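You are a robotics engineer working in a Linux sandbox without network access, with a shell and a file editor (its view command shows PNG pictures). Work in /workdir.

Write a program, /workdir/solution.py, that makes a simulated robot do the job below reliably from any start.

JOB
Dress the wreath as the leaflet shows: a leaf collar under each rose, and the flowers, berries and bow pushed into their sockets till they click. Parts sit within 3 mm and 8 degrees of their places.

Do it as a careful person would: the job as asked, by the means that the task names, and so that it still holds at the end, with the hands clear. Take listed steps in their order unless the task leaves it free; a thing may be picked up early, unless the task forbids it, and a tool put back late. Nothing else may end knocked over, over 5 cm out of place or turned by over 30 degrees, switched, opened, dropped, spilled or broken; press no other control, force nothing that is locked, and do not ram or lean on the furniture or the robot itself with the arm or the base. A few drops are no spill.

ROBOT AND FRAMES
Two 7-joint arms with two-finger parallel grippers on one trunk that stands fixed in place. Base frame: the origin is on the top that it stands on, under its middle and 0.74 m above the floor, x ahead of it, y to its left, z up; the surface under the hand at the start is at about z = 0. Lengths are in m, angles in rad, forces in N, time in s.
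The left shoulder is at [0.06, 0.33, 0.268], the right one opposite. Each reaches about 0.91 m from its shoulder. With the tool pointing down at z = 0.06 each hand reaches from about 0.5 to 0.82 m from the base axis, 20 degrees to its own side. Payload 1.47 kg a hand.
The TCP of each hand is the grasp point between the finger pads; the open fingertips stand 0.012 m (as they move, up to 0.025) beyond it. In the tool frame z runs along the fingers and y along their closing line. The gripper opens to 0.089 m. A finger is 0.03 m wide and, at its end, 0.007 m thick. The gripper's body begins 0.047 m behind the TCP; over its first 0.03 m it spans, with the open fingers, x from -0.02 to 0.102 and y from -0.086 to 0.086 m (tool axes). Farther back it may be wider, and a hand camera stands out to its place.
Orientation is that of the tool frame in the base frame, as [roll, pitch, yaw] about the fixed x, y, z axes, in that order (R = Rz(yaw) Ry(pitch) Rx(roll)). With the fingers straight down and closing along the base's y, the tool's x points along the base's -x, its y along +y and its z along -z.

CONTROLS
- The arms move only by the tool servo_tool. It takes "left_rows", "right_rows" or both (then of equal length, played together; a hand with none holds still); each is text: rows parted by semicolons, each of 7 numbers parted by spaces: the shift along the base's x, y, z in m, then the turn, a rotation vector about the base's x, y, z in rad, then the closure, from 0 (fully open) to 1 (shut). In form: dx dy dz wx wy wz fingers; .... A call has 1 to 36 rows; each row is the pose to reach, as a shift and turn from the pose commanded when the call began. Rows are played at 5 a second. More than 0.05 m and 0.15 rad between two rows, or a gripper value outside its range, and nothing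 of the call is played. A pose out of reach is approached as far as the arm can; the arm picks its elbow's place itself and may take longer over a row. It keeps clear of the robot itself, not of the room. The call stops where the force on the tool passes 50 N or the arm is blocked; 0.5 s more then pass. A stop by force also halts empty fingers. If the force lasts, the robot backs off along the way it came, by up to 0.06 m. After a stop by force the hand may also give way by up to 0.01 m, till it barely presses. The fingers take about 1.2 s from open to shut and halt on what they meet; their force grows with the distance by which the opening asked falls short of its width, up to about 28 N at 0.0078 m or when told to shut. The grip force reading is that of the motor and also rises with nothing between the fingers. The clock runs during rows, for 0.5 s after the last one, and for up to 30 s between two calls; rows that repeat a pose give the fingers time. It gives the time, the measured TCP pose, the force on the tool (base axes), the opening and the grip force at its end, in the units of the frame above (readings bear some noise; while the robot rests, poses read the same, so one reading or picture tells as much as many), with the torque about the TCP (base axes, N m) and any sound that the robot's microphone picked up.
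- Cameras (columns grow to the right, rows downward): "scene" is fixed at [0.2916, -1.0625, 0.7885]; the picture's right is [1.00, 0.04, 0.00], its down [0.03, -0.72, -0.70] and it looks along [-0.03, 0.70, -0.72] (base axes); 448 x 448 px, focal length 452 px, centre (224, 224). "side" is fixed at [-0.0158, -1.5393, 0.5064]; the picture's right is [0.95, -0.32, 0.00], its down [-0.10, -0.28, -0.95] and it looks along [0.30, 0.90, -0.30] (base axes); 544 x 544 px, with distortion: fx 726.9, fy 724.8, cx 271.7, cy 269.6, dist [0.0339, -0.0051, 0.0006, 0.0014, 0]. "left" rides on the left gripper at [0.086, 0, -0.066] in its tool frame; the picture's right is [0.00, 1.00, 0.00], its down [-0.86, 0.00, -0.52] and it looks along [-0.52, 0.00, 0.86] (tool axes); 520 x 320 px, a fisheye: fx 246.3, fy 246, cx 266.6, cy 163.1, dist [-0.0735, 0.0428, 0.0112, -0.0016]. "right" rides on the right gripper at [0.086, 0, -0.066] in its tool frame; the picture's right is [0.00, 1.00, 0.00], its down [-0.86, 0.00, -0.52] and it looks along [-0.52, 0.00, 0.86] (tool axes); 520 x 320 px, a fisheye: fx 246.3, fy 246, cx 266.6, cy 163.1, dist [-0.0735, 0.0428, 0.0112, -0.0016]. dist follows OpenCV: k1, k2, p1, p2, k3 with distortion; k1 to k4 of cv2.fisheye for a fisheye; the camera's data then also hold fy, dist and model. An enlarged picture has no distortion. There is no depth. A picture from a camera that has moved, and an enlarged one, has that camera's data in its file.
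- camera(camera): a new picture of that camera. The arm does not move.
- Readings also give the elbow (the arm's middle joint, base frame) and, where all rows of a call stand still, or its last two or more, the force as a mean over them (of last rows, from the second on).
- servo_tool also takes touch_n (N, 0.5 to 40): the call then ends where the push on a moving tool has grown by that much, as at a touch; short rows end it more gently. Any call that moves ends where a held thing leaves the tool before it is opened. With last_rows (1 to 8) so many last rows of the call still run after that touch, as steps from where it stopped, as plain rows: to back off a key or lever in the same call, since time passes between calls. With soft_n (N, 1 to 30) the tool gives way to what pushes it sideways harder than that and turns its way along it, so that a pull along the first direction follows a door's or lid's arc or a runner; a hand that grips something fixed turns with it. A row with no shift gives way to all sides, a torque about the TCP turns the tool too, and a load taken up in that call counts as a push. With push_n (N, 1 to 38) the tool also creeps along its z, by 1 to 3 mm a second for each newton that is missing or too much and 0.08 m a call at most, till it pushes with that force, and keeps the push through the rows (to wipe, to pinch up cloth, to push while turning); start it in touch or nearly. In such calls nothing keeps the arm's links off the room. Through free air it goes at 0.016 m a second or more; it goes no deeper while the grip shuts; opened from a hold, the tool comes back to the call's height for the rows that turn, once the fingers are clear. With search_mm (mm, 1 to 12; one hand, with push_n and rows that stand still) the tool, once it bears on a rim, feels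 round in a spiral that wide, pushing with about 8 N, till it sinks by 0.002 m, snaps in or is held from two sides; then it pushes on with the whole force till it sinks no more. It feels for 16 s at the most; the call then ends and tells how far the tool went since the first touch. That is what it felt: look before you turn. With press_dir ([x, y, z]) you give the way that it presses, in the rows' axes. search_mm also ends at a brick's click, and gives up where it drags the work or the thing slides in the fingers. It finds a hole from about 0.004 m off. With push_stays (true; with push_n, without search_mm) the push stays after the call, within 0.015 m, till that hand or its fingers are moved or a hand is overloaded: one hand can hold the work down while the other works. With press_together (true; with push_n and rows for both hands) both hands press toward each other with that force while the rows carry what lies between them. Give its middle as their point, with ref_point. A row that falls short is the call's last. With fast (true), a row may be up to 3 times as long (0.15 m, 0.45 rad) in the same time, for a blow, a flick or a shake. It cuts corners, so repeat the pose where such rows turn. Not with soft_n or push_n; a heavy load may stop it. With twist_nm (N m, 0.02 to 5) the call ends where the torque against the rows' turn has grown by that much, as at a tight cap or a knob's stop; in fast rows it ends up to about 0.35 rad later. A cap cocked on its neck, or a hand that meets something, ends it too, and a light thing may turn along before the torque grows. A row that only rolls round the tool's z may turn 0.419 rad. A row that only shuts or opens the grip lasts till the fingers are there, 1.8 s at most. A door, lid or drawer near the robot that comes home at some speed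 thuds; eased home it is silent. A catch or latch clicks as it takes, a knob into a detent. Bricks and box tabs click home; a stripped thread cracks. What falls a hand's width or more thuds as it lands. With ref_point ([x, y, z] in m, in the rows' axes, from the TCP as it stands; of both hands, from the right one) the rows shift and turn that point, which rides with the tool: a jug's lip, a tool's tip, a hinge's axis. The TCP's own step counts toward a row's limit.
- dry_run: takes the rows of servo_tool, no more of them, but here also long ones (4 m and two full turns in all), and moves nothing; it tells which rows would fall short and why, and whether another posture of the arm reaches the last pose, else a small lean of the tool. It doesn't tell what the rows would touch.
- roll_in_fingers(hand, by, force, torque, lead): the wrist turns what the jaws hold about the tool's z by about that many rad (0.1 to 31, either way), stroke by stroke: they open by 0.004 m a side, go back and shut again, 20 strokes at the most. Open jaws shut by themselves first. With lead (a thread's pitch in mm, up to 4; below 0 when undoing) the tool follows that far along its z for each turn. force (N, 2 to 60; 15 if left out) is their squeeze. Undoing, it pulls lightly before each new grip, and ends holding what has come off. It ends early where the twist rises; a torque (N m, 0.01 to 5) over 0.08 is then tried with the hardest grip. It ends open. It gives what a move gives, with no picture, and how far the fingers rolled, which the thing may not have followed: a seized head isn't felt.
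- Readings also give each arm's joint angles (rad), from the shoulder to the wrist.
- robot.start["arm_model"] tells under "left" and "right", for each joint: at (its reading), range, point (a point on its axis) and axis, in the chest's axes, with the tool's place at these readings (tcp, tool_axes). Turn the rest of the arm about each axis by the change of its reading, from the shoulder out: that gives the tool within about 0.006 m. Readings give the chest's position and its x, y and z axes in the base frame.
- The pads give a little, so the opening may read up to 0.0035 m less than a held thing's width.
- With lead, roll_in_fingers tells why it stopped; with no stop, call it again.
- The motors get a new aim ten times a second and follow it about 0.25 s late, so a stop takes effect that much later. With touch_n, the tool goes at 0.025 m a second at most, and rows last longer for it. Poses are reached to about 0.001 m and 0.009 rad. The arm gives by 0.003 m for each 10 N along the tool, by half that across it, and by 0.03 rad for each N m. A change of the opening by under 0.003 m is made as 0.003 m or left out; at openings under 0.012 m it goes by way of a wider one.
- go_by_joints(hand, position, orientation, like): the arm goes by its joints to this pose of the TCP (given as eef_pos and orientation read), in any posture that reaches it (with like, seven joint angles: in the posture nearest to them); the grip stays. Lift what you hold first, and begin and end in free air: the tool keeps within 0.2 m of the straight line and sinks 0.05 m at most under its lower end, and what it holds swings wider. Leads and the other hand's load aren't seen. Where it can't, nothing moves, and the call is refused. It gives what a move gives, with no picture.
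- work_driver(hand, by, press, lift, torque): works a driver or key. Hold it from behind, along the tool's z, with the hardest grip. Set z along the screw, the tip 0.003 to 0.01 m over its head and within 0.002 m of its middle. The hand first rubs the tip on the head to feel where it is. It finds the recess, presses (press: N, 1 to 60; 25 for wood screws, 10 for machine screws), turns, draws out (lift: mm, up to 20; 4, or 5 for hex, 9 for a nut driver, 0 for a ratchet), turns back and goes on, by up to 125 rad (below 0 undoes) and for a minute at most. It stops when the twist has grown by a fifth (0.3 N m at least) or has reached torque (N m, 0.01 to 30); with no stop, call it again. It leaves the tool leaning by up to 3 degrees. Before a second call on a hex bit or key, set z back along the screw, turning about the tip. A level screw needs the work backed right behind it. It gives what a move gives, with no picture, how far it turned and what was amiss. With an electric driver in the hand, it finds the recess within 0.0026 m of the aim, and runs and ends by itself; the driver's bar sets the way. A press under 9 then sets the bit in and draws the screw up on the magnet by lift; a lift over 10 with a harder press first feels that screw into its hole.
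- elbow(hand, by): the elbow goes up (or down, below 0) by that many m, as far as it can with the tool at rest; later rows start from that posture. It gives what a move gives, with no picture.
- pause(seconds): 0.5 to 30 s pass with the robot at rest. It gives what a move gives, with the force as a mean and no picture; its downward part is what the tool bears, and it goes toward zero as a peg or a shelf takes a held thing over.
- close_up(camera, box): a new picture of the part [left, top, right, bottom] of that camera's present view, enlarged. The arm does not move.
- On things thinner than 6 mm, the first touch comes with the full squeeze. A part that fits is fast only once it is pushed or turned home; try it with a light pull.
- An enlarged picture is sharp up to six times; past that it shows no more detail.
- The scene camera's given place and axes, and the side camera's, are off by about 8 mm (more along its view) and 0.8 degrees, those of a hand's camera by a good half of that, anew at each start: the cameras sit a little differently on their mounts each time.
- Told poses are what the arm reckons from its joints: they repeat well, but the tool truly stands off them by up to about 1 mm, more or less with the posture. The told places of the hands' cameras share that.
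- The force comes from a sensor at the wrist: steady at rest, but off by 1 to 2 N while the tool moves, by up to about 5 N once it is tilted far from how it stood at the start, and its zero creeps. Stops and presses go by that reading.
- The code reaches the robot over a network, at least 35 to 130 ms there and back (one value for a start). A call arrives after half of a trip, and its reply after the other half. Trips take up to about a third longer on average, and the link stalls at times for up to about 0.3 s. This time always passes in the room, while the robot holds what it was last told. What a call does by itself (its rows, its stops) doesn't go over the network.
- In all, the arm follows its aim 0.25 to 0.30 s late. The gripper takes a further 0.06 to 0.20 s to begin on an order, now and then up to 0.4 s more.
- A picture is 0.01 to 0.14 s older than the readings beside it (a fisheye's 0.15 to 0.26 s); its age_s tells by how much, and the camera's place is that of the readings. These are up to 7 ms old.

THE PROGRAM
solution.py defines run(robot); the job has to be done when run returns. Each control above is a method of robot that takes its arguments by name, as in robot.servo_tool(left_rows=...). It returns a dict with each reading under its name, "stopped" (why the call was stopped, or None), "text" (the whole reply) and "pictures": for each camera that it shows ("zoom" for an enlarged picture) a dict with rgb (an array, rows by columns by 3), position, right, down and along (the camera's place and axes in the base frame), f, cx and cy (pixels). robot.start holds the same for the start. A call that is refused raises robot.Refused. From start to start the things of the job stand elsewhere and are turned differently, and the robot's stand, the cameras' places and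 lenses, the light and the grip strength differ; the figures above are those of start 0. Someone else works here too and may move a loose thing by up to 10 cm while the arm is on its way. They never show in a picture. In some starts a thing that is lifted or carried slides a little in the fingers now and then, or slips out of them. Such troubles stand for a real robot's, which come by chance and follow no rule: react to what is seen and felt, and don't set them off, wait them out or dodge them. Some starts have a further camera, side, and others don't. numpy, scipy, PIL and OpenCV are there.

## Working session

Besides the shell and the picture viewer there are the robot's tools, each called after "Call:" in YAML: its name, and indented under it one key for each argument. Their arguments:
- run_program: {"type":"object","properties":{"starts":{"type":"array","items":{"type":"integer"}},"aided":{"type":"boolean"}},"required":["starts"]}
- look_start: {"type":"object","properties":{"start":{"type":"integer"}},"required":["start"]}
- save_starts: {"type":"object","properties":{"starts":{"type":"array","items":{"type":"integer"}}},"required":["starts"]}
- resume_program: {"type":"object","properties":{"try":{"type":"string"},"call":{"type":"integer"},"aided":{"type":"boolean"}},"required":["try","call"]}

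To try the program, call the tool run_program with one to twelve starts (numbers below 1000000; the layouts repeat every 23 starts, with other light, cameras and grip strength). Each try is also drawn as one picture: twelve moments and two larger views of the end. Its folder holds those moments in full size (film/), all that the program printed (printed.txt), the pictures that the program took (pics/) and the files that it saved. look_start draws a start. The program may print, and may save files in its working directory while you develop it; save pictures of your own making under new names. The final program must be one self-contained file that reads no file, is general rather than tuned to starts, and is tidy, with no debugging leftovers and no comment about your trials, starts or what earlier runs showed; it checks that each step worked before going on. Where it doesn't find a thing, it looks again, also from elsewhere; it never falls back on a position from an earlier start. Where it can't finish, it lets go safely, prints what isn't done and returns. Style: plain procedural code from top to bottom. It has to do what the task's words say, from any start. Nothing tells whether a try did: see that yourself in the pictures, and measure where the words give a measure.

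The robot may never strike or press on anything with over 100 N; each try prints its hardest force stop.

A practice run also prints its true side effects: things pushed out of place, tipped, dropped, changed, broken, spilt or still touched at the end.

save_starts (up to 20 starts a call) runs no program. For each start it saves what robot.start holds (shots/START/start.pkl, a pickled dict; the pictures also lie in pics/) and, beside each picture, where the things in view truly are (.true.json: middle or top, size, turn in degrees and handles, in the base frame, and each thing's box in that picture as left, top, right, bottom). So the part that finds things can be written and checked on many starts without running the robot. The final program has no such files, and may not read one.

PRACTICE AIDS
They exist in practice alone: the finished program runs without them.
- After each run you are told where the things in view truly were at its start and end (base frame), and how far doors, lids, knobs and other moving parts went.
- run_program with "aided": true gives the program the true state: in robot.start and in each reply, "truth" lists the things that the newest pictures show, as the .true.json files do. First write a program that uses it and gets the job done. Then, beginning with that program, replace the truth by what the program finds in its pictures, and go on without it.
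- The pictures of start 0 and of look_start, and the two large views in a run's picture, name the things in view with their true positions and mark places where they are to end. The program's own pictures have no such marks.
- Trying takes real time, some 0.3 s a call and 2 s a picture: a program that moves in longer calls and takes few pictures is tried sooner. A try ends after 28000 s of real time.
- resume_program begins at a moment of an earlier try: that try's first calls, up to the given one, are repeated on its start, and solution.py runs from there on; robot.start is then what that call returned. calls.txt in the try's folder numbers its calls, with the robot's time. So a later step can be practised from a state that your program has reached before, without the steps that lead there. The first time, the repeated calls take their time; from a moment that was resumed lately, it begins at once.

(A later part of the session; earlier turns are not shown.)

```bash
cd /workdir && sed -n 1,420p main.py
```

```text
"""Dresses the wreath as its leaflet shows.

The hand cameras are calibrated on the wreath's sockets. Each part is then found by its colour, its outline is
fitted in pictures from several sides, and it is picked up. Collars are slipped over their sockets. For the other
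parts the left camera first measures the stem in the right hand; then it is pushed into its socket till it clicks.
A part that lies the wrong way up is laid down, turned a good way, and picked up again.

A pose is a point and a matrix whose columns are the thing's axes. A part's z runs from its stem to its head.
"""
import heapq
import itertools

import cv2
import numpy as np
from scipy.optimize import least_squares
from scipy.spatial.distance import cdist
from scipy.spatial.transform import Rotation

UP = np.array([0.0, 0.0, 1.0])
MM = 0.001
OPEN = 0.0888
world = {}


# ---------------------------------------------------------------- geometry

def unit(v):
    return np.asarray(v, float) / np.linalg.norm(v)


def turn(v):
    return cv2.Rodrigues(np.asarray(v, float))[0]


def turn_between(a, b):
    return Rotation.from_matrix(b @ a.T).as_rotvec()


def heading(angle):
    return np.array([np.cos(angle), np.sin(angle), 0.0])


def bearing(v):
    return np.arctan2(v[1], v[0])


def circle(n):
    return np.arange(n) * 2 * np.pi / n


def apart(a, b):
    return np.linalg.norm((np.asarray(a) - b)[..., :2], axis=-1)


def swing(a, b):
    """The shortest rotation that takes direction a to direction b."""
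    axis = np.cross(a, b)
    if np.linalg.norm(axis) < 1e-9:
        return np.eye(3) if a @ b > 0 else turn(np.pi * unit(np.cross(a, [0.6, 0.8, 0.1])))
    return turn(unit(axis) * np.arctan2(np.linalg.norm(axis), a @ b))


def facing(angle, lean=0.0):
    """Tool axes with the camera's side toward the bearing and the fingers down, leaning toward that side."""
    return turn(UP * angle) @ np.diag([1.0, -1.0, -1.0]) @ turn([0, lean, 0])


def lean_of(axes):
    return np.arccos(np.clip(-axes[2, 2], -1, 1))


def lathe(*profile):
    """Points on a round body, from pairs of radius and height in millimetres."""
    return np.array([r * heading(a) + h * UP for r, h in profile for a in circle(20)]) * MM


def slab(*corners):
    """Points of a body that is symmetric in y, in millimetres."""
    return np.array([(x, side * y, z) for x, y, z in corners for side in (1, -1)]) * MM


def ribbons(angle, *line):
    return [("head", slab(p, q, np.add(p, (0, 0, 0.6))) @ turn(UP * a).T)
            for a in (angle, -angle) for p, q in zip(line, line[1:])]


# ---------------------------------------------------------------- the kit

# What the leaflet shows in each socket, going round from the teal patch.
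LAYOUT = ["bow", "mum", "purple", "berry", "pink", "mum", "cream",
          "berry", "cream", "mum", "pink", "berry", "purple", "mum"]
ROSES = ("cream", "pink", "purple")
STEPS = [("collar",), ROSES, ("berry", "mum", "bow")]

# The board with its fittings and the room's corner, from the table under the wreath's middle.
SOCKET_TOP, SEAT, BOARD_TOP = 0.046, 0.031, 0.009
SOCKETS = np.array([0.13 * heading(np.pi + a) + SOCKET_TOP * UP
                    for a in np.r_[0, np.linspace(0.5838, 2 * np.pi - 0.5838, 13)]])
HOLDERS = np.array([(140, 170), (-140, 170), (140, -170), (-140, -170), (135, -250), (135, -335), (135, -420),
                    (50, -245), (50, -330), (50, -415), (-35, -240), (-35, -320), (-35, -400), (-115, -310)]) * MM
BOARD = np.array([0.175, 0.46])
CORNER = np.array([0.40, 0.68, 0])

# Each part as convex pieces, from the tip of its stem. A collar's dark hole stands in for a stem.
STEM_WIDTH = 0.005
STEM = [("stem", lathe((1.4, 0), (2.5, 2), (2.5, 15)))]
CALYX = [("stem", lathe((7.5, 15), (9.5, 20)))]
ROSE = STEM + CALYX + [("head", lathe((16, 20), (20.5, 25), (26.3, 35), (19, 42), (4, 46)))]
SHAPES = {
    "cream": ROSE, "pink": ROSE, "purple": ROSE,
    "mum": STEM + CALYX + [("head", lathe((17, 20), (20, 25), (16.5, 33), (13, 36), (4, 39)))],
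    "berry": STEM + [("stem", lathe((7.5, 15), (11.5, 20.5))),
                     ("head", lathe((15.5, 20.5), (18.4, 26), (14, 36), (3, 43)))],
    "collar": [("stem", lathe((6, 0))), ("head", lathe((12, 0), (12, 14)))]
    + [("head", slab((12, 4, 2), (21.5, 11.5, 3.5), (31.5, 7, 3.5), (39, 0, 3.5)) @ turn(UP * a).T)
       for a in circle(10)] + [("stem", lathe((6, 14)))],
    "bow": STEM + [("head", slab((-7.5, 7, 18), (7.5, 7, 18), (-7.5, 7, 36), (7.5, 7, 36)))]
    + ribbons(1.61, (5.5, 5, 28.5), (37.5, 15.5, 36.5), (44, 17, 33), (46.5, 17.5, 26), (44.5, 17, 20.5),
              (34.5, 14, 17), (5, 5, 27))
    + ribbons(0.5, (7.5, 3.5, 25), (26, 7, 18), (46, 9.5, 20.5)),
}
# The height of a part's middle, its width in the fingers, how far the fingertips may go past its middle,
# and the area of its outline.
MIDDLE = dict.fromkeys(ROSES, 0.034) | {"mum": 0.027, "berry": 0.027, "collar": 0.010, "bow": 0.031}
WIDTH = dict.fromkeys(ROSES, 0.049) | {"mum": 0.040, "berry": 0.039, "collar": 0.024, "bow": 0.018}
DEPTHS = dict.fromkeys(ROSES + ("mum", "berry"), (0.010, 0.007, 0.004)) | {"collar": (0.004,), "bow": (0.005,)}
ALIKE = {"pink": ("berry", "purple"), "purple": ("pink",), "berry": ("pink",), "mum": ("berry", "cream")}
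AREA = dict.fromkeys(ROSES, 15.5e-4) | {"mum": 8.7e-4, "berry": 8e-4, "collar": 24e-4, "bow": 15e-4}


def kit(points):
    """From the board's frame to the base frame."""
    return np.asarray(points) @ world["axes"].T + world["origin"]


def in_kit(points):
    return (np.asarray(points) - world["origin"]) @ world["axes"]


def floor(points, margin=0.002):
    return BOARD_TOP * (abs(in_kit(points)[..., :2]) < BOARD + margin).all(-1)


def corners(part):
    points = np.vstack([piece for _, piece in SHAPES[part["kind"]]])
    return (points - MIDDLE[part["kind"]] * UP) @ part["axes"].T + part["point"]


def seated(kind, socket):
    """The part as it is to sit; the bow's tails point outward."""
    point = kit(SOCKETS[socket] + (SEAT - SOCKET_TOP + MIDDLE[kind] - 0.001 * (kind == "collar")) * UP)
    return {"kind": kind, "point": point, "axes": world["axes"] @ turn(UP * bearing(SOCKETS[socket])), "socket": socket}


# ---------------------------------------------------------------- pictures

def call(name, **arguments):
    """Calls the robot, keeps its readings, and notes where a part leaves the fingers."""
    reply = getattr(world["robot"], name)(**arguments)
    world["now"].update(reply)
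    for hand, held in world["held"].items():
        if held and (f"({hand} hand): the held thing left" in reply["text"] or width_of(hand) < 0.001):
            print("   lost the", held["kind"], pose(hand)[0].round(3))
            world["held"][hand], world["fallen"] = None, (held["kind"], pose(hand)[0])
    return reply


def holds(hand):
    return world["held"][hand] is not None


def width_of(hand):
    return world["now"][hand + "_grip_width"]


def pose(hand):
    now = world["now"]
    axes = Rotation.from_euler("xyz", now[hand + "_orientation"]).as_matrix()
    return now[hand + "_eef_pos"] - world["offset"][hand], axes


def tints(rgb):
    """Green over red, blue over green and brightness, as logarithms and relative to the wooden board."""
    f = np.log(blur(rgb.astype(np.float32), 0.6) + 8)
    f = np.dstack([f[..., 1] - f[..., 0], f[..., 2] - f[..., 1], f.mean(2)])
    wood = f[(abs(f[..., 0] + 0.2) < 0.2) & (abs(f[..., 1] + 0.35) < 0.25) & (f[..., 2] > 4.2)]
    if len(wood) < 500:
        return f - np.float32([-0.19, -0.36, 5.0])
    return f - np.float32([np.percentile(wood[:, i], q) for i, q in enumerate((50, 35, 50))])


def camera(picture):
    cam = {"position": np.array(picture["position"]),
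           "axes": np.stack([picture["right"], picture["down"], picture["along"]], 1),
           "f": np.array([picture["f"], picture.get("fy", picture["f"])]),
           "centre": np.array([picture["cx"], picture["cy"]]) - 0.5, "tints": tints(picture["rgb"])}
    if picture.get("model") == "fisheye":
        cam["fisheye"] = [*picture["dist"][::-1], 1]
    return cam


def remounted(cam, mount):
    return cam | {"position": cam["position"] + cam["axes"] @ mount[:3], "axes": cam["axes"] @ turn(mount[3:6])}


def seen_from(cam, point, axes):
    return cam | {"position": (cam["position"] - point) @ axes, "axes": axes.T @ cam["axes"]}


def project(cam, points):
    c = (np.asarray(points) - cam["position"]) @ cam["axes"]
    if "fisheye" in cam:
        r = np.hypot(c[..., 0], c[..., 1]) + 1e-12
        angle = np.arctan2(r, c[..., 2])
        scale = angle * np.polyval(cam["fisheye"], angle ** 2) / r
    else:
        scale = 1 / np.maximum(c[..., 2], 1e-3)
    return c[..., :2] * scale[..., None] * cam["f"] + cam["centre"]


def snap(hand, point=None, radius=None):
    """A picture from a hand's camera: its whole view, or enlarged round a point."""
    call("pause", seconds=0.5)
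    if point is None:
        picture = call("camera", camera=hand)["pictures"][hand]
    else:
        lens, (tcp, axes) = world["lens"][hand], pose(hand)
        local, size = (point - tcp) @ axes, np.array(lens["tints"].shape[1::-1])
        half = min(radius / np.linalg.norm(local - lens["position"]) * lens["f"][0], size[1] / 2)
        middle = np.clip(project(lens, local), half, size - half)
        box = [int(round(v)) for v in (*(middle - half), *(middle + half))]
        picture = call("close_up", camera=hand, box=box)["pictures"]["zoom"]
    cam = remounted(camera(picture), world["mount"][hand])
    return cam | {"position": cam["position"] - world["offset"][hand]}


def plane(centre, half, res, axes=np.eye(3)):
    u, v = (np.arange(-int(h / res), int(h / res) + 1) * res for h in np.broadcast_to(half, 2))
    return centre + u[None, :, None] * axes[:, 0] + v[:, None, None] * axes[:, 1]


def patch(cam, points):
    """The tints at a grid of points; what the picture does not show comes out black."""
    uv = project(cam, points).astype(np.float32)
    return cv2.remap(cam["tints"], uv[..., 0], uv[..., 1], cv2.INTER_LINEAR, borderValue=(0.2, 0.5, -3))


def blur(image, sigma):
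    return cv2.GaussianBlur(image, (0, 0), sigma)


def ramp(x, width):
    return np.clip(0.5 + x / width, 0, 1)


def colours(tint, res):
    """How well each pixel matches each kind of part, a stem, and bare wood."""
    a, b, light = cv2.split(tint)
    lit = ramp(light + 1.9, 0.3)
    c = {"purple": ramp(b - 0.45, 0.15) * ramp(b + 1.35 * a, 0.2) * ramp(0.05 - a, 0.1),
         "pink": ramp(-a - 0.25, 0.1) * ramp(b + 0.25 * a - 0.17, 0.06) * ramp(-b - 1.35 * a, 0.2),
         "berry": ramp(-a - 0.6, 0.2) * ramp(0.17 - 0.25 * a - b, 0.06) * ramp(b + 0.25, 0.2),
         "mum": ramp(0.25 * light - b - 0.3, 0.12) * ramp(0.05 - a, 0.1),
         "bow": ramp(a - 0.27, 0.15) * ramp(b + 0.15 * a, 0.1) * lit,
         "collar": ramp(a - 0.17, 0.1) * ramp(0.1 - 0.3 * a - b, 0.1) * lit,
         "stem": ramp(a - 0.1, 0.1) * ramp(0.35 - b, 0.1) * ramp(-0.5 - light, 0.3) * ramp(0.75 - a, 0.1)}
    pale_pink = ramp(b - 0.3, 0.1) * ramp(-a - 0.1, 0.1)
    plain = ramp(light + 1.5, 0.3) * np.clip(1 - sum(c.values()) - pale_pink, 0, 1)
    beige = plain * ramp(0.17 - a + 0.2 * light, 0.06)

    def above_surroundings(x):
        x = np.uint8(np.clip(128 + 400 * x * beige, 0, 255))
        return (np.float32(x) - cv2.medianBlur(x, min(int(0.055 / res), 100) * 2 + 1)) / 400

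    # Cream is only a little paler than wood, so its petals' edges count too. What is merely greyer is left open.
    box = np.ones((int(0.0035 / res) * 2 + 1,) * 2, np.uint8)
    pale, grey = above_surroundings(a + 0.1 * b - 0.2 * light), above_surroundings(0.7 * a + b - 0.36 * light)
    smooth = blur(light * beige, 0.0015 / res) / (blur(beige, 0.0015 / res) + 1e-6)
    petals = cv2.erode(blur(abs(light - smooth) * beige, 0.0015 / res), box)
    c["cream"] = beige * ramp(pale + 3 * np.minimum(petals, 0.03) - 0.065, 0.05)
    c["grey"] = beige * ramp(grey - 0.05, 0.05)

    # A stem in shadow shows no green, but it is thin and dark.
    thin = ramp(cv2.morphologyEx(light, cv2.MORPH_BLACKHAT, box) - 0.45, 0.3)
    thin *= ramp(a + 0.1, 0.1) * ramp(-1 - light, 0.3)
    c["stem"] = np.maximum(c["stem"], 0.7 * thin)
    c["ground"] = plain * (1 - thin)
    return c


def allow_for_wreath(c, tint, cam, grid):
    """Corrects the colours at a grid of points for the wreath's own green and teal, and for the parts fitted to it."""
    rays = grid - cam["position"]
    slopes = rays[..., :2] / np.minimum(rays[..., 2:], -1e-6)

    def meets(point, radius):
        offset = cam["position"][:2] + slopes * (point[2] - cam["position"][2]) - point[:2]
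        return offset[..., 0] ** 2 + offset[..., 1] ** 2 < radius ** 2

    top, foot = kit(SEAT * UP), kit(BOARD_TOP * UP)
    ring = (meets(top, 0.165) | meets(foot, 0.162)) & ~(meets(top, 0.093) & meets(foot, 0.097))
    teal = sum(meets(kit([x, 0, SEAT]), 0.021) for x in (-0.116, -0.13, -0.144)) > 0
    green = np.maximum(c["stem"], c["collar"])
    c["collar"] = np.where(ring, green * ramp(tint[..., 0] - world["moss"] - 0.14, 0.1), c["collar"])
    c["ground"] = np.where(ring, np.maximum(c["ground"], green), c["ground"])
    c["stem"] = np.where(ring, c["ground"], c["stem"])
    c["bow"] = c["bow"] * ~teal
    for part in world["done"]:
        if part["kind"] == "collar":
            c["collar"] = np.where(meets(part["point"] - 0.006 * UP, 0.04), c["ground"] / 2, c["collar"])
        else:
            covered = sum(meets(part["point"] + z * UP, WIDTH[part["kind"]] / 2 + 0.004) for z in (-0.012, 0.002)) > 0
            for kind in (part["kind"], *ALIKE.get(part["kind"], ())):
                c[kind] = c[kind] * ~covered


# ---------------------------------------------------------------- fitting a part's outline

def view(cam, kind, point, res, is_held=False):
    """A small pinhole view of the point, with the evidence for and against a part's head and its stem."""
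    axes = swing(cam["axes"][:, 2], unit(point - cam["position"])) @ cam["axes"]
    grid = plane(point, {"bow": 0.07, "collar": 0.06}.get(kind, 0.05), res, axes)
    tint = patch(cam, grid)
    c = colours(tint, res)
    if not is_held:
        allow_for_wreath(c, tint, cam, grid)
    # A pink rose in shadow is as red as berries; then its size tells it from them.
    c["pink"] = c["pink"] + 0.9 * c["berry"]
    head, stem, ground = c[kind], c["stem"] * (1 - c[kind]), np.maximum(c["ground"] - c[kind], 0)
    if kind == "cream":
        ground *= 1 - c["grey"]
    for_head, for_stem = head - ground - 0.5 * stem, 3 * (stem - ground - head)
    if kind == "collar":
        hole = cv2.morphologyEx(tint[..., 2], cv2.MORPH_BLACKHAT, np.ones((int(0.009 / res) * 2 + 1,) * 2))
        for_head, for_stem = head - ground, 1 + 4 * np.clip(hole - 0.3, -0.3, 0.5)
    return {"position": cam["position"], "axes": axes, "f": np.linalg.norm(point - cam["position"]) / res,
            "centre": np.array(head.shape) // 2, "tints": tint, "head": for_head * res ** 2,
            "stem": for_stem * res ** 2, "is_held": is_held}


def match(kind, views, point, axes):
    """How well the part at this pose fills its outline in the views: about 1 for a good match."""
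    names, pieces = zip(*SHAPES[kind])
    points = corners({"kind": kind, "point": point, "axes": axes})
    cuts = np.cumsum([len(piece) for piece in pieces])[:-1]
    total = 0
    for v in views:
        outlines = list(zip(names, np.split(np.rint(project(v, points) * 16).astype(np.int32), cuts)))
        if (v["position"] - point) @ axes[:, 2] < 0:
            outlines.reverse()
        labels = np.zeros(v["head"].shape, np.uint8)
        for name, outline in outlines:
            cv2.fillConvexPoly(labels, cv2.convexHull(outline), 1 if name == "head" else 2, shift=4)
        total += v["head"][labels == 1].sum() + v["stem"][labels == 2].sum()
    sunk = 0 if views[0]["is_held"] else (floor(points, -0.003) - points[:, 2]).max()
    return total / len(views) / AREA[kind] - 50 * max(0, sunk - 0.003)


def climb(kind, views, point, axes, step, least, freedoms=6):
    """Improves a pose by ever smaller shifts, and turns about the part's middle and about its tip."""
    best = match(kind, views, point, axes)
    while step >= least:
        before = best
        for move in np.eye(6)[:freedoms]:
            for pivot in (0, MIDDLE[kind]) if move[3:5].any() else (0,):
                for d in (step * move, -step * move):
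                    turned = axes @ turn(d[3:] / 0.025)
                    shifted = point + d[:3] + pivot * (turned[:, 2] - axes[:, 2])
                    score = match(kind, views, shifted, turned)
                    if score > best:
                        best, point, axes = score, shifted, turned
                        break
        if best == before:
            step /= 2
    return best, point, axes


def fit(kind, cams, point):
    """The pose of a part near the point, whichever way it lies."""
    tilts = (0.3, 0.6) if kind == "collar" else (0.5, 0.95, 1.45, 1.9, 2.4)
    leans = [np.eye(3), turn([np.pi, 0, 0])] + [turn(heading(a) * tilt) for tilt in tilts for a in circle(10)]
    spins = {"bow": circle(12), "collar": circle(3) / 10}.get(kind, [0])
    freedoms, views = 5 + (len(spins) > 1), [view(cam, kind, point, MM) for cam in cams]
    fits = []
    for lean, spin in itertools.product(leans, spins):
        axes = lean @ turn(UP * spin)
        gap = corners({"kind": kind, "point": point, "axes": axes})[:, 2].min() - floor(point)
        floating, resting = ((match(kind, views, p, axes), p, axes) for p in (point, point - gap * UP))
        fits.append(max(floating, resting, key=lambda f: f[0]))
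    for keep, step, least, free in ((52, 0.004, 0.004, 3), (6, 0.004, 0.001, freedoms)):
        fits.sort(key=lambda f: -f[0])
        fits = [climb(kind, views, p, axes, step, least, free) for _, p, axes in fits[:keep]]
    _, point, axes = max(fits, key=lambda f: f[0])
    views = [view(cam, kind, point, 0.5 * MM) for cam in cams]
    score, point, axes = climb(kind, views, point, axes, 0.001, 0.0001, freedoms)
    return {"kind": kind, "point": point, "axes": axes, "score": score}


def spot(cams, centre, half):
    """The places near the centre where the pictures agree on a loose part's colour, on the table or the wreath.

    Heads are looked for high up; collars, and small heads that lie upside down, low down.
    """
    high = dict.fromkeys(("pink", "purple", "mum", "berry", "bow"), 0.3) | {"cream": 0.42}
    low = {"collar": 0.45, "mum": 0.42, "berry": 0.42}
    res, levels, found = 0.0015, [(0.034, high, False), (0.012, low, False)], []
    if apart(centre, world["origin"]) < 0.17 + np.max(half):
        levels += [(0.06, high, True), (0.04, low, True)]
    for height, least_votes, is_on_wreath in levels:
        is_wide = is_on_wreath and np.max(half) > 0.2
        grid = plane(np.r_[(world["origin"] if is_wide else centre)[:2], height], 0.22 if is_wide else half, res)
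        inner = (abs(apart(grid, world["origin"]) - 0.13) < 0.05) | (not is_on_wreath)
        maps = []
        for cam in cams:
            rays, tint = cam["position"] - grid, patch(cam, grid)
            steep = ramp(rays[..., 2] / np.linalg.norm(rays, axis=2) - 0.6, 0.15).astype(np.float32)
            c = colours(tint, res)
            allow_for_wreath(c, tint, cam, grid)
            maps.append({name: np.float32(m * steep) for name, m in c.items()})
        for kind, least in least_votes.items():
```

```bash
cd /workdir && sed -n 420,930p main.py
```

```text
        for kind, least in least_votes.items():
            sigma = (0.3 if kind in ("bow", "collar") else 0.2) * np.sqrt(AREA[kind]) / res
            known = sum(np.maximum(m[kind], m["ground"]) for m in maps)
            vote = blur(sum(m[kind] for m in maps), sigma) / (blur(known, sigma) + 0.5)
            peaks = (vote == cv2.dilate(vote, np.ones((25, 25), np.uint8))) & (vote > least) & inner
            peaks[[0, -1]] = peaks[:, [0, -1]] = False
            found += [{"kind": kind, "point": point, "axes": np.eye(3), "score": score}
                      for point, score in zip(grid[peaks], vote[peaks])]
    found = sorted(filter(is_loose, found), key=lambda part: -part["score"])
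    return [part for i, part in enumerate(found) if all(
        other["kind"] != part["kind"] or apart(other["point"], part["point"]) > 0.025 for other in found[:i])]


def is_loose(part):
    """False for what is printed on the leaflet, belongs to the robot, or lies in the wreath or a part fitted to it."""
    if not open_jobs([part["kind"]]):
        return False
    point, (foot, axes) = part["point"], world["leaflet"]
    across, behind = (point - foot) @ axes[:, 0], (point - foot) @ np.cross(UP, axes[:, 0])
    if behind > 0 and abs(across) < 0.21 + 0.6 * behind:
        return False
    if min(apart(point, shoulder(hand)) for hand in OTHER) < 0.085:
        return False
    if abs(apart(point, world["origin"]) - 0.129) < 0.026 and point[2] < SEAT + 0.005:
        return False
    return all(np.linalg.norm(point - done["point"]) > (0.008 if done["kind"] == "collar" else 0.025)
               for done in world["done"])


# ---------------------------------------------------------------- the arms and the room round them

OTHER = {"left": "right", "right": "left"}
BALL = 0.057
CRUISE = 0.085
STRIDES = np.array([0.9, 0.9, 0.9, 1.2, 1.2, 1.2, 3.2])


def shoulder(hand):
    return np.add(world["arms"][hand]["point"][0], world["now"]["chest position"])


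def chain(hand, joints):
    """The tool's pose, and each joint's axis and pivot, at these joint angles."""
    arm = world["arms"][hand]
    rotation, shift, spindles, pivots = np.eye(3), np.array(world["now"]["chest position"]), [], []
    for axis, point, angle in zip(np.array(arm["axis"]), np.array(arm["point"]), joints - arm["at"]):
        spindles.append(rotation @ axis)
        pivots.append(rotation @ point + shift)
        rotation = rotation @ turn(axis * angle)
        shift = pivots[-1] - rotation @ point
    tcp, tool = rotation @ arm["tcp"] + shift, rotation @ np.transpose(arm["tool_axes"])
    return tcp, tool, np.array(spindles), np.array(pivots)


def posture(hand, point, axes):
    """Joint angles for a pose with the elbow upright, or None if it is out of reach."""
    outward = bearing(point - 0.3 * axes[:, 2] - shoulder(hand))
    roll, sense = outward - bearing((swing(axes[:, 2], -UP) @ axes)[:, 0]), world["arms"][hand]["axis"][0][2]
    joints = np.array([outward * sense, 0, 0, 1.9, 0, 1.0, roll * sense])
    for _ in range(40):
        tcp, tool, spindles, pivots = chain(hand, joints)
        error = np.r_[point - tcp, 0.3 * turn_between(tool, axes)]
        if np.linalg.norm(error) < 2e-4:
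            joints[6] = (joints[6] + np.pi) % (2 * np.pi) - np.pi
            low, high = np.transpose(world["arms"][hand]["range"])
            return joints if (joints > low + 0.1).all() and (joints < high - 0.1).all() and joints[3] > 0.6 else None
        jacobian = np.vstack([np.cross(spindles, tcp - pivots).T, 0.3 * spindles.T]) * [1, 1, 0, 1, 1, 1, 1]
        step = jacobian.T @ np.linalg.solve(jacobian @ jacobian.T + 1e-4 * np.eye(6), error)
        joints += step * min(1, 0.5 / abs(step).max())
    return None


def balls(hand, joints):
    """The middles of balls that cover the arm: 2 for its shoulder, 15 for its links, then its hand."""
    tcp, tool, spindles, pivots = chain(hand, joints)
    forearm = spindles[4] * ((pivots[4] - pivots[3]) @ spindles[4])
    return np.array([pivots[i] + side * spindles[i] for i in (1, 3, 5) for side in (0.045, -0.045)]
                    + [pivots[1] + t * (pivots[2] - pivots[1]) for t in (0.3, 0.55, 0.8)]
                    + [pivots[4] - t * forearm for t in (0.2, 0.4, 0.6, 0.8, 1)]
                    + [tcp - back * tool[:, 2] for back in (0.33, 0.27, 0.21, 0.15, 0.09)]
                    + [tcp + tool @ p for p in ((0, 0.035, -0.03), (0, -0.035, -0.03), (0.06, 0, -0.08))]
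                    + [tcp + 0.02 * tool[:, 2]])


def from_walls(points):
    corner, axes = world["corner"]
    return ((corner - points) @ axes)[..., :2].min()


def clearance(hand, joints, others):
    """The arm's room to spare from the table, the walls, the leaflet and the balls of the other arm."""
    middles = balls(hand, joints)
    links = middles[2:17]
    return min(from_walls(links), links[:, 2].min() - 0.07, cdist(links, world["leaflet points"]).min() - 0.01,
               cdist(middles[2:], others).min() - BALL - 0.015) - BALL


def parking(hand):
    if hand == "right":
        return shoulder(hand) + [0.12, -0.36, 0.05], facing(-0.6)
    return shoulder(hand) + [0.48, -0.09, 0.27], facing(-0.2, 0.3)


def is_in_reach(hand, point, axes, others=None):
    """Whether the arm can take the pose beside the other arm's balls, or else with that arm parked."""
    joints, others = posture(hand, point, axes), world["parked"][OTHER[hand]] if others is None else others
    return joints is not None and clearance(hand, joints, others) > 0


def fingertip(opening):
    """How far the fingertips stand beyond the TCP."""
    return 0.012 + 0.055 * (np.sqrt(1 - (0.6448 - (OPEN - opening) / 0.11) ** 2) - 0.7644)


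def hand_boxes(opening, tip):
    """The half of the hand on the tool's +y side, as lowest and highest corners: finger, links, body, camera."""
    y = opening / 2
    return np.array([[(-0.015, y, tip - 0.012), (0.015, y + 0.007, tip)],
                     [(-0.015, y, tip - 0.045), (0.015, y + 0.015, tip - 0.012)],
                     [(-0.018, y, tip - 0.06), (0.018, y + 0.028, tip - 0.045)],
                     [(-0.018, 0, -0.11), (0.018, min(y + 0.05, 0.086), tip - 0.06)],
                     [(-0.035, 0, -0.17), (0.035, 0.055, -0.047)],
                     [(-0.058, 0, -0.26), (0.045, 0.045, -0.078)],
                     [(0.03, 0, -0.13), (0.108, 0.02, -0.047)]])


def box_corners(boxes, point, axes):
    picks = [(i, j, k, side) for i in (0, 1) for j in (0, 1) for k in (0, 1) for side in (1, -1)]
    local = np.stack([boxes[:, [i, j, k], [0, 1, 2]] * [1, side, 1] for i, j, k, side in picks], 1)
    return local @ axes.T + point


def room(boxes, point, axes, cloud):
    """The hand's least distance from the table, the walls and a cloud of points."""
    ends = box_corners(boxes, point, axes)
    least = min((ends[..., 2].min(1) - floor(ends).max(1)).min(), from_walls(ends))
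    local = (cloud - point) @ axes
    local[:, 1] = abs(local[:, 1])
    gaps = np.maximum(boxes[:, None, 0] - local, local - boxes[:, None, 1])
    return min(least, (np.linalg.norm(np.maximum(gaps, 0), axis=2) + np.minimum(gaps.max(2), 0)).min(initial=1))


def filled(part):
    """Points all over a part, about 5 mm apart."""
    kind, points = part["kind"], []
    for _, piece in SHAPES[kind]:
        points += [(t * piece[:, None] + (1 - t) * piece).reshape(-1, 3) for t in (0, 0.25, 0.5)]
    points = np.vstack(points)
    points = points[np.unique(np.rint(points / 0.005), axis=0, return_index=True)[1]]
    return (points - MIDDLE[kind] * UP) @ part["axes"].T + part["point"]


def obstacles(point, parts):
    """Points on all that stands near the point, or is tall enough to meet a hand that leans toward it."""
    ring = [r * heading(a) + SEAT * UP for r in np.linspace(0.1, 0.156, 8) for a in circle(120)]
    pegs = [lathe((5, 20), (5, 33)) + 0.093 * heading(a + np.pi / 4) for a in circle(4)]
    sockets = [lathe((6, 0), (6, -7)) + socket for socket in SOCKETS]
    holders = [lathe((4, 25), (8.5, 25), (8.5, 17)) + np.r_[holder, 0] for holder in HOLDERS]
    others = [filled(part) for part in parts + world["done"] if apart(part["point"], point) < 0.3]
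    cloud = np.vstack([kit(np.vstack(ring + pegs + sockets + holders)), *others])
    is_near = apart(cloud, point) < 0.17 + 2 * np.maximum(cloud[:, 2] - point[2], -0.01)
    return np.vstack([cloud[is_near], world["tall"]])


def put_leaflet(x, y, yaw, spare):
    """Notes where the leaflet's easel and the walls stand, and keeps the arms that much farther from the easel."""
    foot = kit([x, y, 0])
    axes = world["axes"] @ turn(UP * (yaw - np.pi / 2)) @ turn([np.pi / 3, 0, 0])
    sheet = plane(foot + 0.15 * axes[:, 1] + spare * axes[:, 2], (0.215 + 3 * spare, 0.155), 0.014, axes)
    sides = [sheet[:, [0, -1]].reshape(-1, 3) * [1, 1, t] for t in np.arange(0, 1, 0.1)]
    column = lathe((68, 8), *((62, height) for height in range(20, 270, 15)))
    world["leaflet"], world["leaflet points"] = (foot, axes), np.vstack([sheet.reshape(-1, 3), *sides])
    world["tall"] = np.vstack([world["leaflet points"]] + [column + shoulder(hand) * [1, 1, 0] for hand in OTHER])
    world["corner"] = kit(CORNER), world["axes"]


# ---------------------------------------------------------------- moving

def is_at(hand, point, axes, tolerance):
    tcp, tool = pose(hand)
    return np.linalg.norm(tcp - point) < tolerance and np.linalg.norm(turn_between(tool, axes)) < 3 * tolerance + 0.008


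def aim(hand):
    """The pose last commanded. The tool lands a little off it by chance, so moves are reckoned from it."""
    return world["aim"][hand] if is_at(hand, *world["aim"][hand], 0.002) else pose(hand)


def rows_text(hand, poses):
    tcp, tool = aim(hand)
    rows = [(*(point - tcp), *turn_between(tool, axes), 1 - world["opening"][hand] / OPEN) for point, axes in poses]
    return ";".join(" ".join("%.5f" % v for v in row) for row in rows)


def follow(hand, point, axes, step=0.025, rest=0, **how):
    """Moves the tool a short way in a straight line. Returns the robot's reply."""
    tcp, tool = aim(hand)
    spin = turn_between(tool, axes)
    n = min(int(max(np.linalg.norm(point - tcp) / step, np.linalg.norm(spin) / 0.1)) + 1, 36 - rest)
    path = [(tcp + (point - tcp) * t, turn(spin * t) @ tool) for t in np.arange(1, n + 1) / n]
    reply = call("servo_tool", **{hand + "_rows": rows_text(hand, path + path[-1:] * rest)}, **how)
    way = unit(point - tcp + 1e-9)
    world["aim"][hand] = tcp + way * ((pose(hand)[0] - tcp) @ way) if reply["stopped"] else point, axes
    return reply


def shift(hand, by, **how):
    tcp, tool = aim(hand)
    return follow(hand, tcp + by, tool, **how)


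def grip(hand, opening):
    world["opening"][hand] = opening
    shift(hand, np.zeros(3), rest=1)
    return width_of(hand)


def open_wide(hand):
    """Takes the empty fingers out of their camera's view."""
    if world["opening"][hand] != OPEN:
        world["opening"][hand] = OPEN
        follow(hand, *raised(hand, *aim(hand)), rest=2)


def joints_of(hand):
    return np.array(world["now"][hand + "_joint angles"])


def outline(hand):
    """Boxes round the hand and what it holds."""
    boxes, held = hand_boxes(max(width_of(hand), world["opening"][hand]), 0.025), world["held"][hand]
    if held is None:
        return boxes
    low, high = corners(held).min(0), corners(held).max(0)
    return np.vstack([boxes, [[(low[0], 0, low[2]), (high[0], max(high[1], -low[1]), high[2])]]])


def raised(hand, point, axes, lift=0.0):
    """The pose straight above in which the hand passes over all the parts, and that much higher."""
    lowest = box_corners(outline(hand), point, axes)[..., 2].min()
    return point + UP * (max(0, CRUISE + 0.005 - lowest) + lift), axes


def strides(way, fineness):
    """Postures along a way, that many to a stride."""
    for a, b in zip(way, way[1:]):
        yield from np.linspace(a, b, int(np.max(abs(b - a) / STRIDES) * fineness) + 2)[1:]


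def route(hand, poses, others):
    """Postures that lead from above the tool to above the first pose, clear of everything. None if there are none."""
    boxes, start = outline(hand), joints_of(hand)

    def spare(joints):
        tcp, tool, _, _ = chain(hand, joints)
        return min(box_corners(boxes, tcp, tool)[..., 2].min() - CRUISE + 0.01, clearance(hand, joints, others),
                   room(boxes, tcp, tool, world["tall"]) - 0.008)

    def over(end, lift):
        point, axes = raised(hand, *end, lift)
        inward = unit((shoulder(hand) - point) * [1, 1, 0]) * (apart(point, shoulder(hand)) > 0.45)
        return posture(hand, point + 0.5 * lift * inward, axes)

    goal = over(poses[0], 0)
    if goal is None or spare(goal) < -0.006 or not all(is_in_reach(hand, *p, others) for p in poses):
        return None
    least = min(0, spare(start) - 0.002, spare(goal) - 0.001)
    hub = posture(hand, shoulder(hand) * [1, 0.6, 0] + [0.36, 0, 0.25], facing(0))
    for lift in (0.05, 0.11, 0.2):
        first, last = over(pose(hand), lift), over(poses[0], lift)
        for stops in ([], [last], [first], [first, last], [hub], [first, hub, last]):
            way = [start] + stops + [goal]
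            if all(stop is not None for stop in stops) and all(spare(joints) > least for joints in strides(way, 8)):
                return way
    return None


def travel(hand, point, axes, then=()):
    """Takes the tool to the pose, if that and the poses to follow are in reach. The other arm makes way."""
    other, load, poses = OTHER[hand], world["held"][hand], [(point, axes), *then]
    if not is_at(hand, *raised(hand, *aim(hand)), 0.006):
        follow(hand, *raised(hand, *aim(hand)))
    has_come = world["held"][hand] is load and go(hand, poses)
    if not has_come and world["held"][hand] is load and not is_at(other, *parking(other), 0.02):
        has_come = route(hand, poses, world["parked"][other]) and go(other, [parking(other)]) and go(hand, poses)
    if not has_come or world["held"][hand] is not load:
        return False
    drop = raised(hand, point, axes)[0][2] - point[2]
    if drop > 0 or then:
        if "every row is in reach" not in call("dry_run", **{hand + "_rows": rows_text(hand, poses)})["text"]:
            return False
    if drop > 0.02:
        follow(hand, point, axes, step=0.005, rest=1, touch_n=6)
    elif not is_at(hand, point, axes, 0.002):
        follow(hand, point, axes, step=0.015, rest=1)
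    return is_at(hand, point, axes, 0.004) and world["held"][hand] is load


def go(hand, poses):
    """Goes by the joints, in short strides, to above the first of the poses."""
    way = route(hand, poses, balls(OTHER[hand], joints_of(OTHER[hand])))
    if way is None:
        return False
    point, axes = raised(hand, *poses[0])
    stops = list(strides(way, 1))
    for joints in stops:
        tcp, tool = (point, axes) if joints is stops[-1] else chain(hand, joints)[:2]
        try:
            reply = call("go_by_joints", hand=hand, position=(tcp + world["offset"][hand]).tolist(),
                         orientation=Rotation.from_matrix(tool).as_euler("xyz").tolist(), like=joints.tolist())
        except world["robot"].Refused as e:
            print("   refused", hand, tcp.round(3), joints.round(2), e)
            return False
        world["aim"][hand] = tcp, tool
        if reply["stopped"]:
            return False
    return True


def choices(hand, options, boxes, cloud, least):
    """Of options (cost, point, axes), those that are clear and that the arm can reach and back out of, the best first.

    Tight room and a stretched arm add to the cost.
    """
    tool = pose(hand)[1]
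    queue = [(cost + 0.01 * (3 - np.sum(tool * axes)), i, "room") for i, (cost, _, axes) in enumerate(options)]
    heapq.heapify(queue)
    while queue:
        cost, i, to_check = heapq.heappop(queue)
        _, point, axes = options[i]
        if to_check == "room":
            space = room(boxes, point, axes, cloud)
            if space >= least:
                heapq.heappush(queue, (cost + 100 * max(0, 0.008 - space), i, "reach"))
        elif to_check == "reach":
            if is_in_reach(hand, point, axes) and is_in_reach(hand, backed_off(point, axes), axes):
                elbow = posture(hand, backed_off(point, axes), axes)[3]
                heapq.heappush(queue, (cost + 0.3 * max(0, 1.5 - elbow), i, "nothing"))
        else:
            yield point, axes


# ---------------------------------------------------------------- finding the wreath, the leaflet and the parts

def find_wreath(cams):
    """The rough place of the green ring."""
    grid = plane(np.array([0.4, -0.1, SEAT]), 0.65, 0.005)
    green = 0
    for cam in cams:
        a, b, light = cv2.split(patch(cam, grid))
        green = np.maximum(green, np.float32((a > 0.12) & (b < 0.1) & (light < -0.2) & (light > -2)))
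    r = np.linalg.norm(plane(np.zeros(3), 0.16, 0.005), axis=2)
    ring, hole = np.float32((r > 0.10) & (r < 0.15)), np.float32(r < 0.08)
    _, _, _, (i, j) = cv2.minMaxLoc(cv2.filter2D(green, -1, ring / ring.sum() - hole / hole.sum()))
    return grid[j, i] * [1, 1, 0]


def socket_map(cam, centre, half, res):
    """How much each place at the sockets' height looks like a socket's light rim and dark hole."""
    r = np.linalg.norm(plane(np.zeros(3), 0.008, res), axis=2)
    rim = blur(np.float32((r > 0.003) & (r < 0.0058)) - 0.5 * np.float32(r < 0.0028), 0.0006 / res)
    grid, edge = plane(centre, half + 0.008, res), len(r) // 2
    tint = patch(cam, grid)
    score = cv2.matchTemplate(np.exp(tint[..., 2] + tint[..., 0] / 3), rim, cv2.TM_CCOEFF_NORMED)
    return score, grid[edge:-edge, edge:-edge], tint[edge:-edge, edge:-edge]


def place_sockets(cams, rough):
    """The wreath's place and turn, from the pattern of its sockets and the teal patch."""
    scores, grids, tint = zip(*(socket_map(cam, rough + SOCKET_TOP * UP, 0.19, MM) for cam in cams))
    score = blur(sum(np.maximum(score, 0) ** 4 for score in scores), 1.5)
    teal = blur(np.max([colours(t, MM)["bow"] for t in tint], 0), 8)
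    n, best = len(score) // 2, (-1, None, None)
    for yaw in circle(240):
        spots = np.rint(SOCKETS @ turn(UP * yaw).T / MM).astype(int) + n
        windows = [np.s_[j - 50:j + 51, i - 50:i + 51] for i, j, _ in spots]
        _, top, _, (i, j) = cv2.minMaxLoc(sum(score[w] for w in windows) * (1 + teal[windows[0]]))
        if top > best[0]:
            best = top, grids[0][n - 50 + j, n - 50 + i] * [1, 1, 0], yaw
    return np.r_[best[1], best[2]]


def find_socket(cam, point, half):
    """Where the picture shows a socket near the point, at the point's height. None if it shows none."""
    res = 0.0004
    score, grid, _ = socket_map(cam, point, half, res)
    _, top, _, (i, j) = cv2.minMaxLoc(score)
    if top < 0.6 or not (0 < i < len(score) - 1 and 0 < j < len(score) - 1):
        return None
    fraction = [(a - c) / (2 * (a - 2 * b + c) - 1e-9) for a, b, c in (score[j, i - 1:i + 2], score[j - 1:j + 2, i])]
    return grid[j, i] + res * np.r_[fraction, 0]


def solve_mount(cams, rough):
    """The camera's offset on its mount and the wreath's place and turn that explain the sockets in all pictures."""
    def sockets(x):
        return SOCKETS @ turn(UP * x[9]).T + x[6:9]

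    def errors(x):
        shown = [project(remounted(cam, x), sockets(x)) for cam in cams]
        return np.r_[np.ravel([shown[n][k] - uv for n, k, uv in seen]), 75 * x[:3], 40 * x[3:6], 300 * x[8]]

    x = np.r_[np.zeros(6), place_sockets(cams, rough)]
    for half in (0.016, 0.005, 0.006, 0.003):
        mounted = [remounted(cam, x) for cam in cams]
        if half == 0.006:
            x[6:] = place_sockets(mounted, x[6:9])
        seen = [(n, k, find_socket(cam, point, half))
                for n, cam in enumerate(mounted) for k, point in enumerate(sockets(x))]
        seen = [(n, k, project(mounted[n], point)) for n, k, point in seen if point is not None]
        if len(seen) < 8 * len(cams):
            return None
        x = least_squares(errors, x, loss="soft_l1", f_scale=0.5).x
    print("   calibrated", len(cams), len(seen), errors(x)[:-7].std().round(2), (x[6:] * 1000).round(1))
    return x if np.median(abs(errors(x))) < 0.5 else None


def calibrate(hand):
    """Looks at the wreath with the hand turned several ways. Returns what solve_mount finds, or None."""
    middle = world["origin"] + SOCKET_TOP * UP
    outward, cams = bearing(middle - shoulder(hand)), []
    for spin, lean, height in ((2.1, 0, 0.2), (0, 0, 0.2), (-2.1, 0, 0.2), (0, 0.44, 0.18)):
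        if travel(hand, middle + height * UP, facing(outward + spin, lean)):
            cams.append(snap(hand, middle, 0.18))
    x = solve_mount(cams, world["origin"]) if len(cams) >= 3 else None
    if x is not None:
        between = 0.13 * np.array([unit((a + b) * [1, 1, 0]) for a, b in zip(SOCKETS[1:], SOCKETS[2:])]) + SEAT * UP
        moss = np.vstack([patch(remounted(cam, x), [between @ turn(UP * x[9]).T + x[6:9]])[0] for cam in cams])
        world["moss"] = np.median(moss[moss[:, 2] > -2.5, 0])
    return x


def find_leaflet():
    """The leaflet's place and turn in the board's frame, or None if it is not seen from anywhere."""
    for aside, spin, height in ((0.2, 0.5, 0.27), (0.1, 0.25, 0.24), (0.27, 0.65, 0.3)):
        cams = []
        for side in (1, -1):
            if travel("right", kit([0, aside * side, height]), world["axes"] @ facing(np.pi - spin * side, -0.44)):
                cams.append(snap("right"))
        leaflet = fit_leaflet(cams)
        if leaflet:
            return leaflet
    return None


def fit_leaflet(cams):
    """Places the leaflet by its six printed rings, which are dark round a light middle."""
    rings = np.array([(u + r * 1.1 * np.cos(a), v + r * 0.95 * np.sin(a), 0) for r in (0.039, 0.022)
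                      for u in (-0.135, 0, 0.135) for v in (0.068, 0.192) for a in circle(12)])
    places = plane(np.array([0.23, 0, 0]), (0.05, 0.12), 0.004).reshape(-1, 3)
    best = (0.15 * len(cams), None)
    for yaw in np.arange(-0.21, 0.22, 0.03):
        points = kit(places[:, None] + rings @ (turn(UP * (yaw - np.pi / 2)) @ turn([np.pi / 3, 0, 0])).T)
        light = [np.clip(patch(cam, points)[..., 2], -1.5, 0).reshape(len(places), 2, -1).mean(2) for cam in cams]
        contrast = sum((pair[:, 1] - pair[:, 0] for pair in light), np.zeros(len(places)))
        if contrast.max() > best[0]:
            best = contrast.max(), (*places[contrast.argmax(), :2], yaw)
    print("   leaflet", round(best[0], 2), np.round(best[1], 3))
    return best[1]


def shun_far_side():
    """Till the leaflet is found, the arms keep well clear of all the room behind the wreath."""
    put_leaflet(0.21, 0, 0, 0.025)


def set_up():
    """Finds the wreath and the leaflet, and brings both arms' cameras and poses into one frame. True if it could."""
    cams, solved = [camera(picture) for picture in world["now"]["pictures"].values()], {}
    for _ in range(4):
        world["origin"] = find_wreath(cams)
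        shun_far_side()
        for hand in ("left", "right"):
            x = solved[hand] if hand in solved else calibrate(hand)
            if x is not None:
                solved[hand], world["origin"], world["axes"] = x, x[6:9], turn(UP * x[9])
                shun_far_side()
        if len(solved) == 2:
            for hand, x in solved.items():
                world["mount"][hand], world["offset"][hand] = x[:6], x[6:9] - world["origin"]
            leaflet = find_leaflet()
            if leaflet:
                put_leaflet(*leaflet, 0.004)
            return leaflet is not None
        cams = [camera(call("camera", camera=name)["pictures"][name]) for name in ("scene", "left", "right")]
    return False


def views_of(hand, point, out, up, radius, first=0.0):
    """Pictures of the point from three sides, as far apart as the arm can get."""
    open_wide(hand)
    boxes, lens, options = hand_boxes(OPEN, 0.012), world["lens"][hand]["position"], []
    for angle in first + circle(12):
        for farther, spin in ((1, 0), (1, 0.6), (1, -0.6), (1.5, 0)):
            axes = facing(angle + spin)
            tcp = point + farther * out * heading(angle) + up * UP - axes @ lens
            if room(boxes, tcp, axes, world["tall"]) > 0.02 and is_in_reach(hand, tcp, axes):
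                options.append((heading(angle), posture(hand, tcp, axes)[6], tcp, axes))
                break
    wrist, cams = joints_of(hand)[6], []
    while len(options) + len(cams) >= 3 and len(cams) < 3:
        taken = [unit((cam["position"] - point) * [1, 1, 0]) for cam in cams]
        best = max(itertools.combinations(options, 3 - len(cams)),
                   key=lambda rest: spread(taken + [o[0] for o in rest]) - 0.01 * min(abs(o[1] - wrist) for o in rest))
        ends = (min(best, key=lambda o: o[1]), max(best, key=lambda o: o[1]))
        chosen = min(ends, key=lambda o: abs(o[1] - wrist))
        options = [o for o in options if o is not chosen]
        if travel(hand, *chosen[2:]):
            cams.append(snap(hand, point, radius) if radius else snap(hand))
            wrist = chosen[1]
    return cams
```

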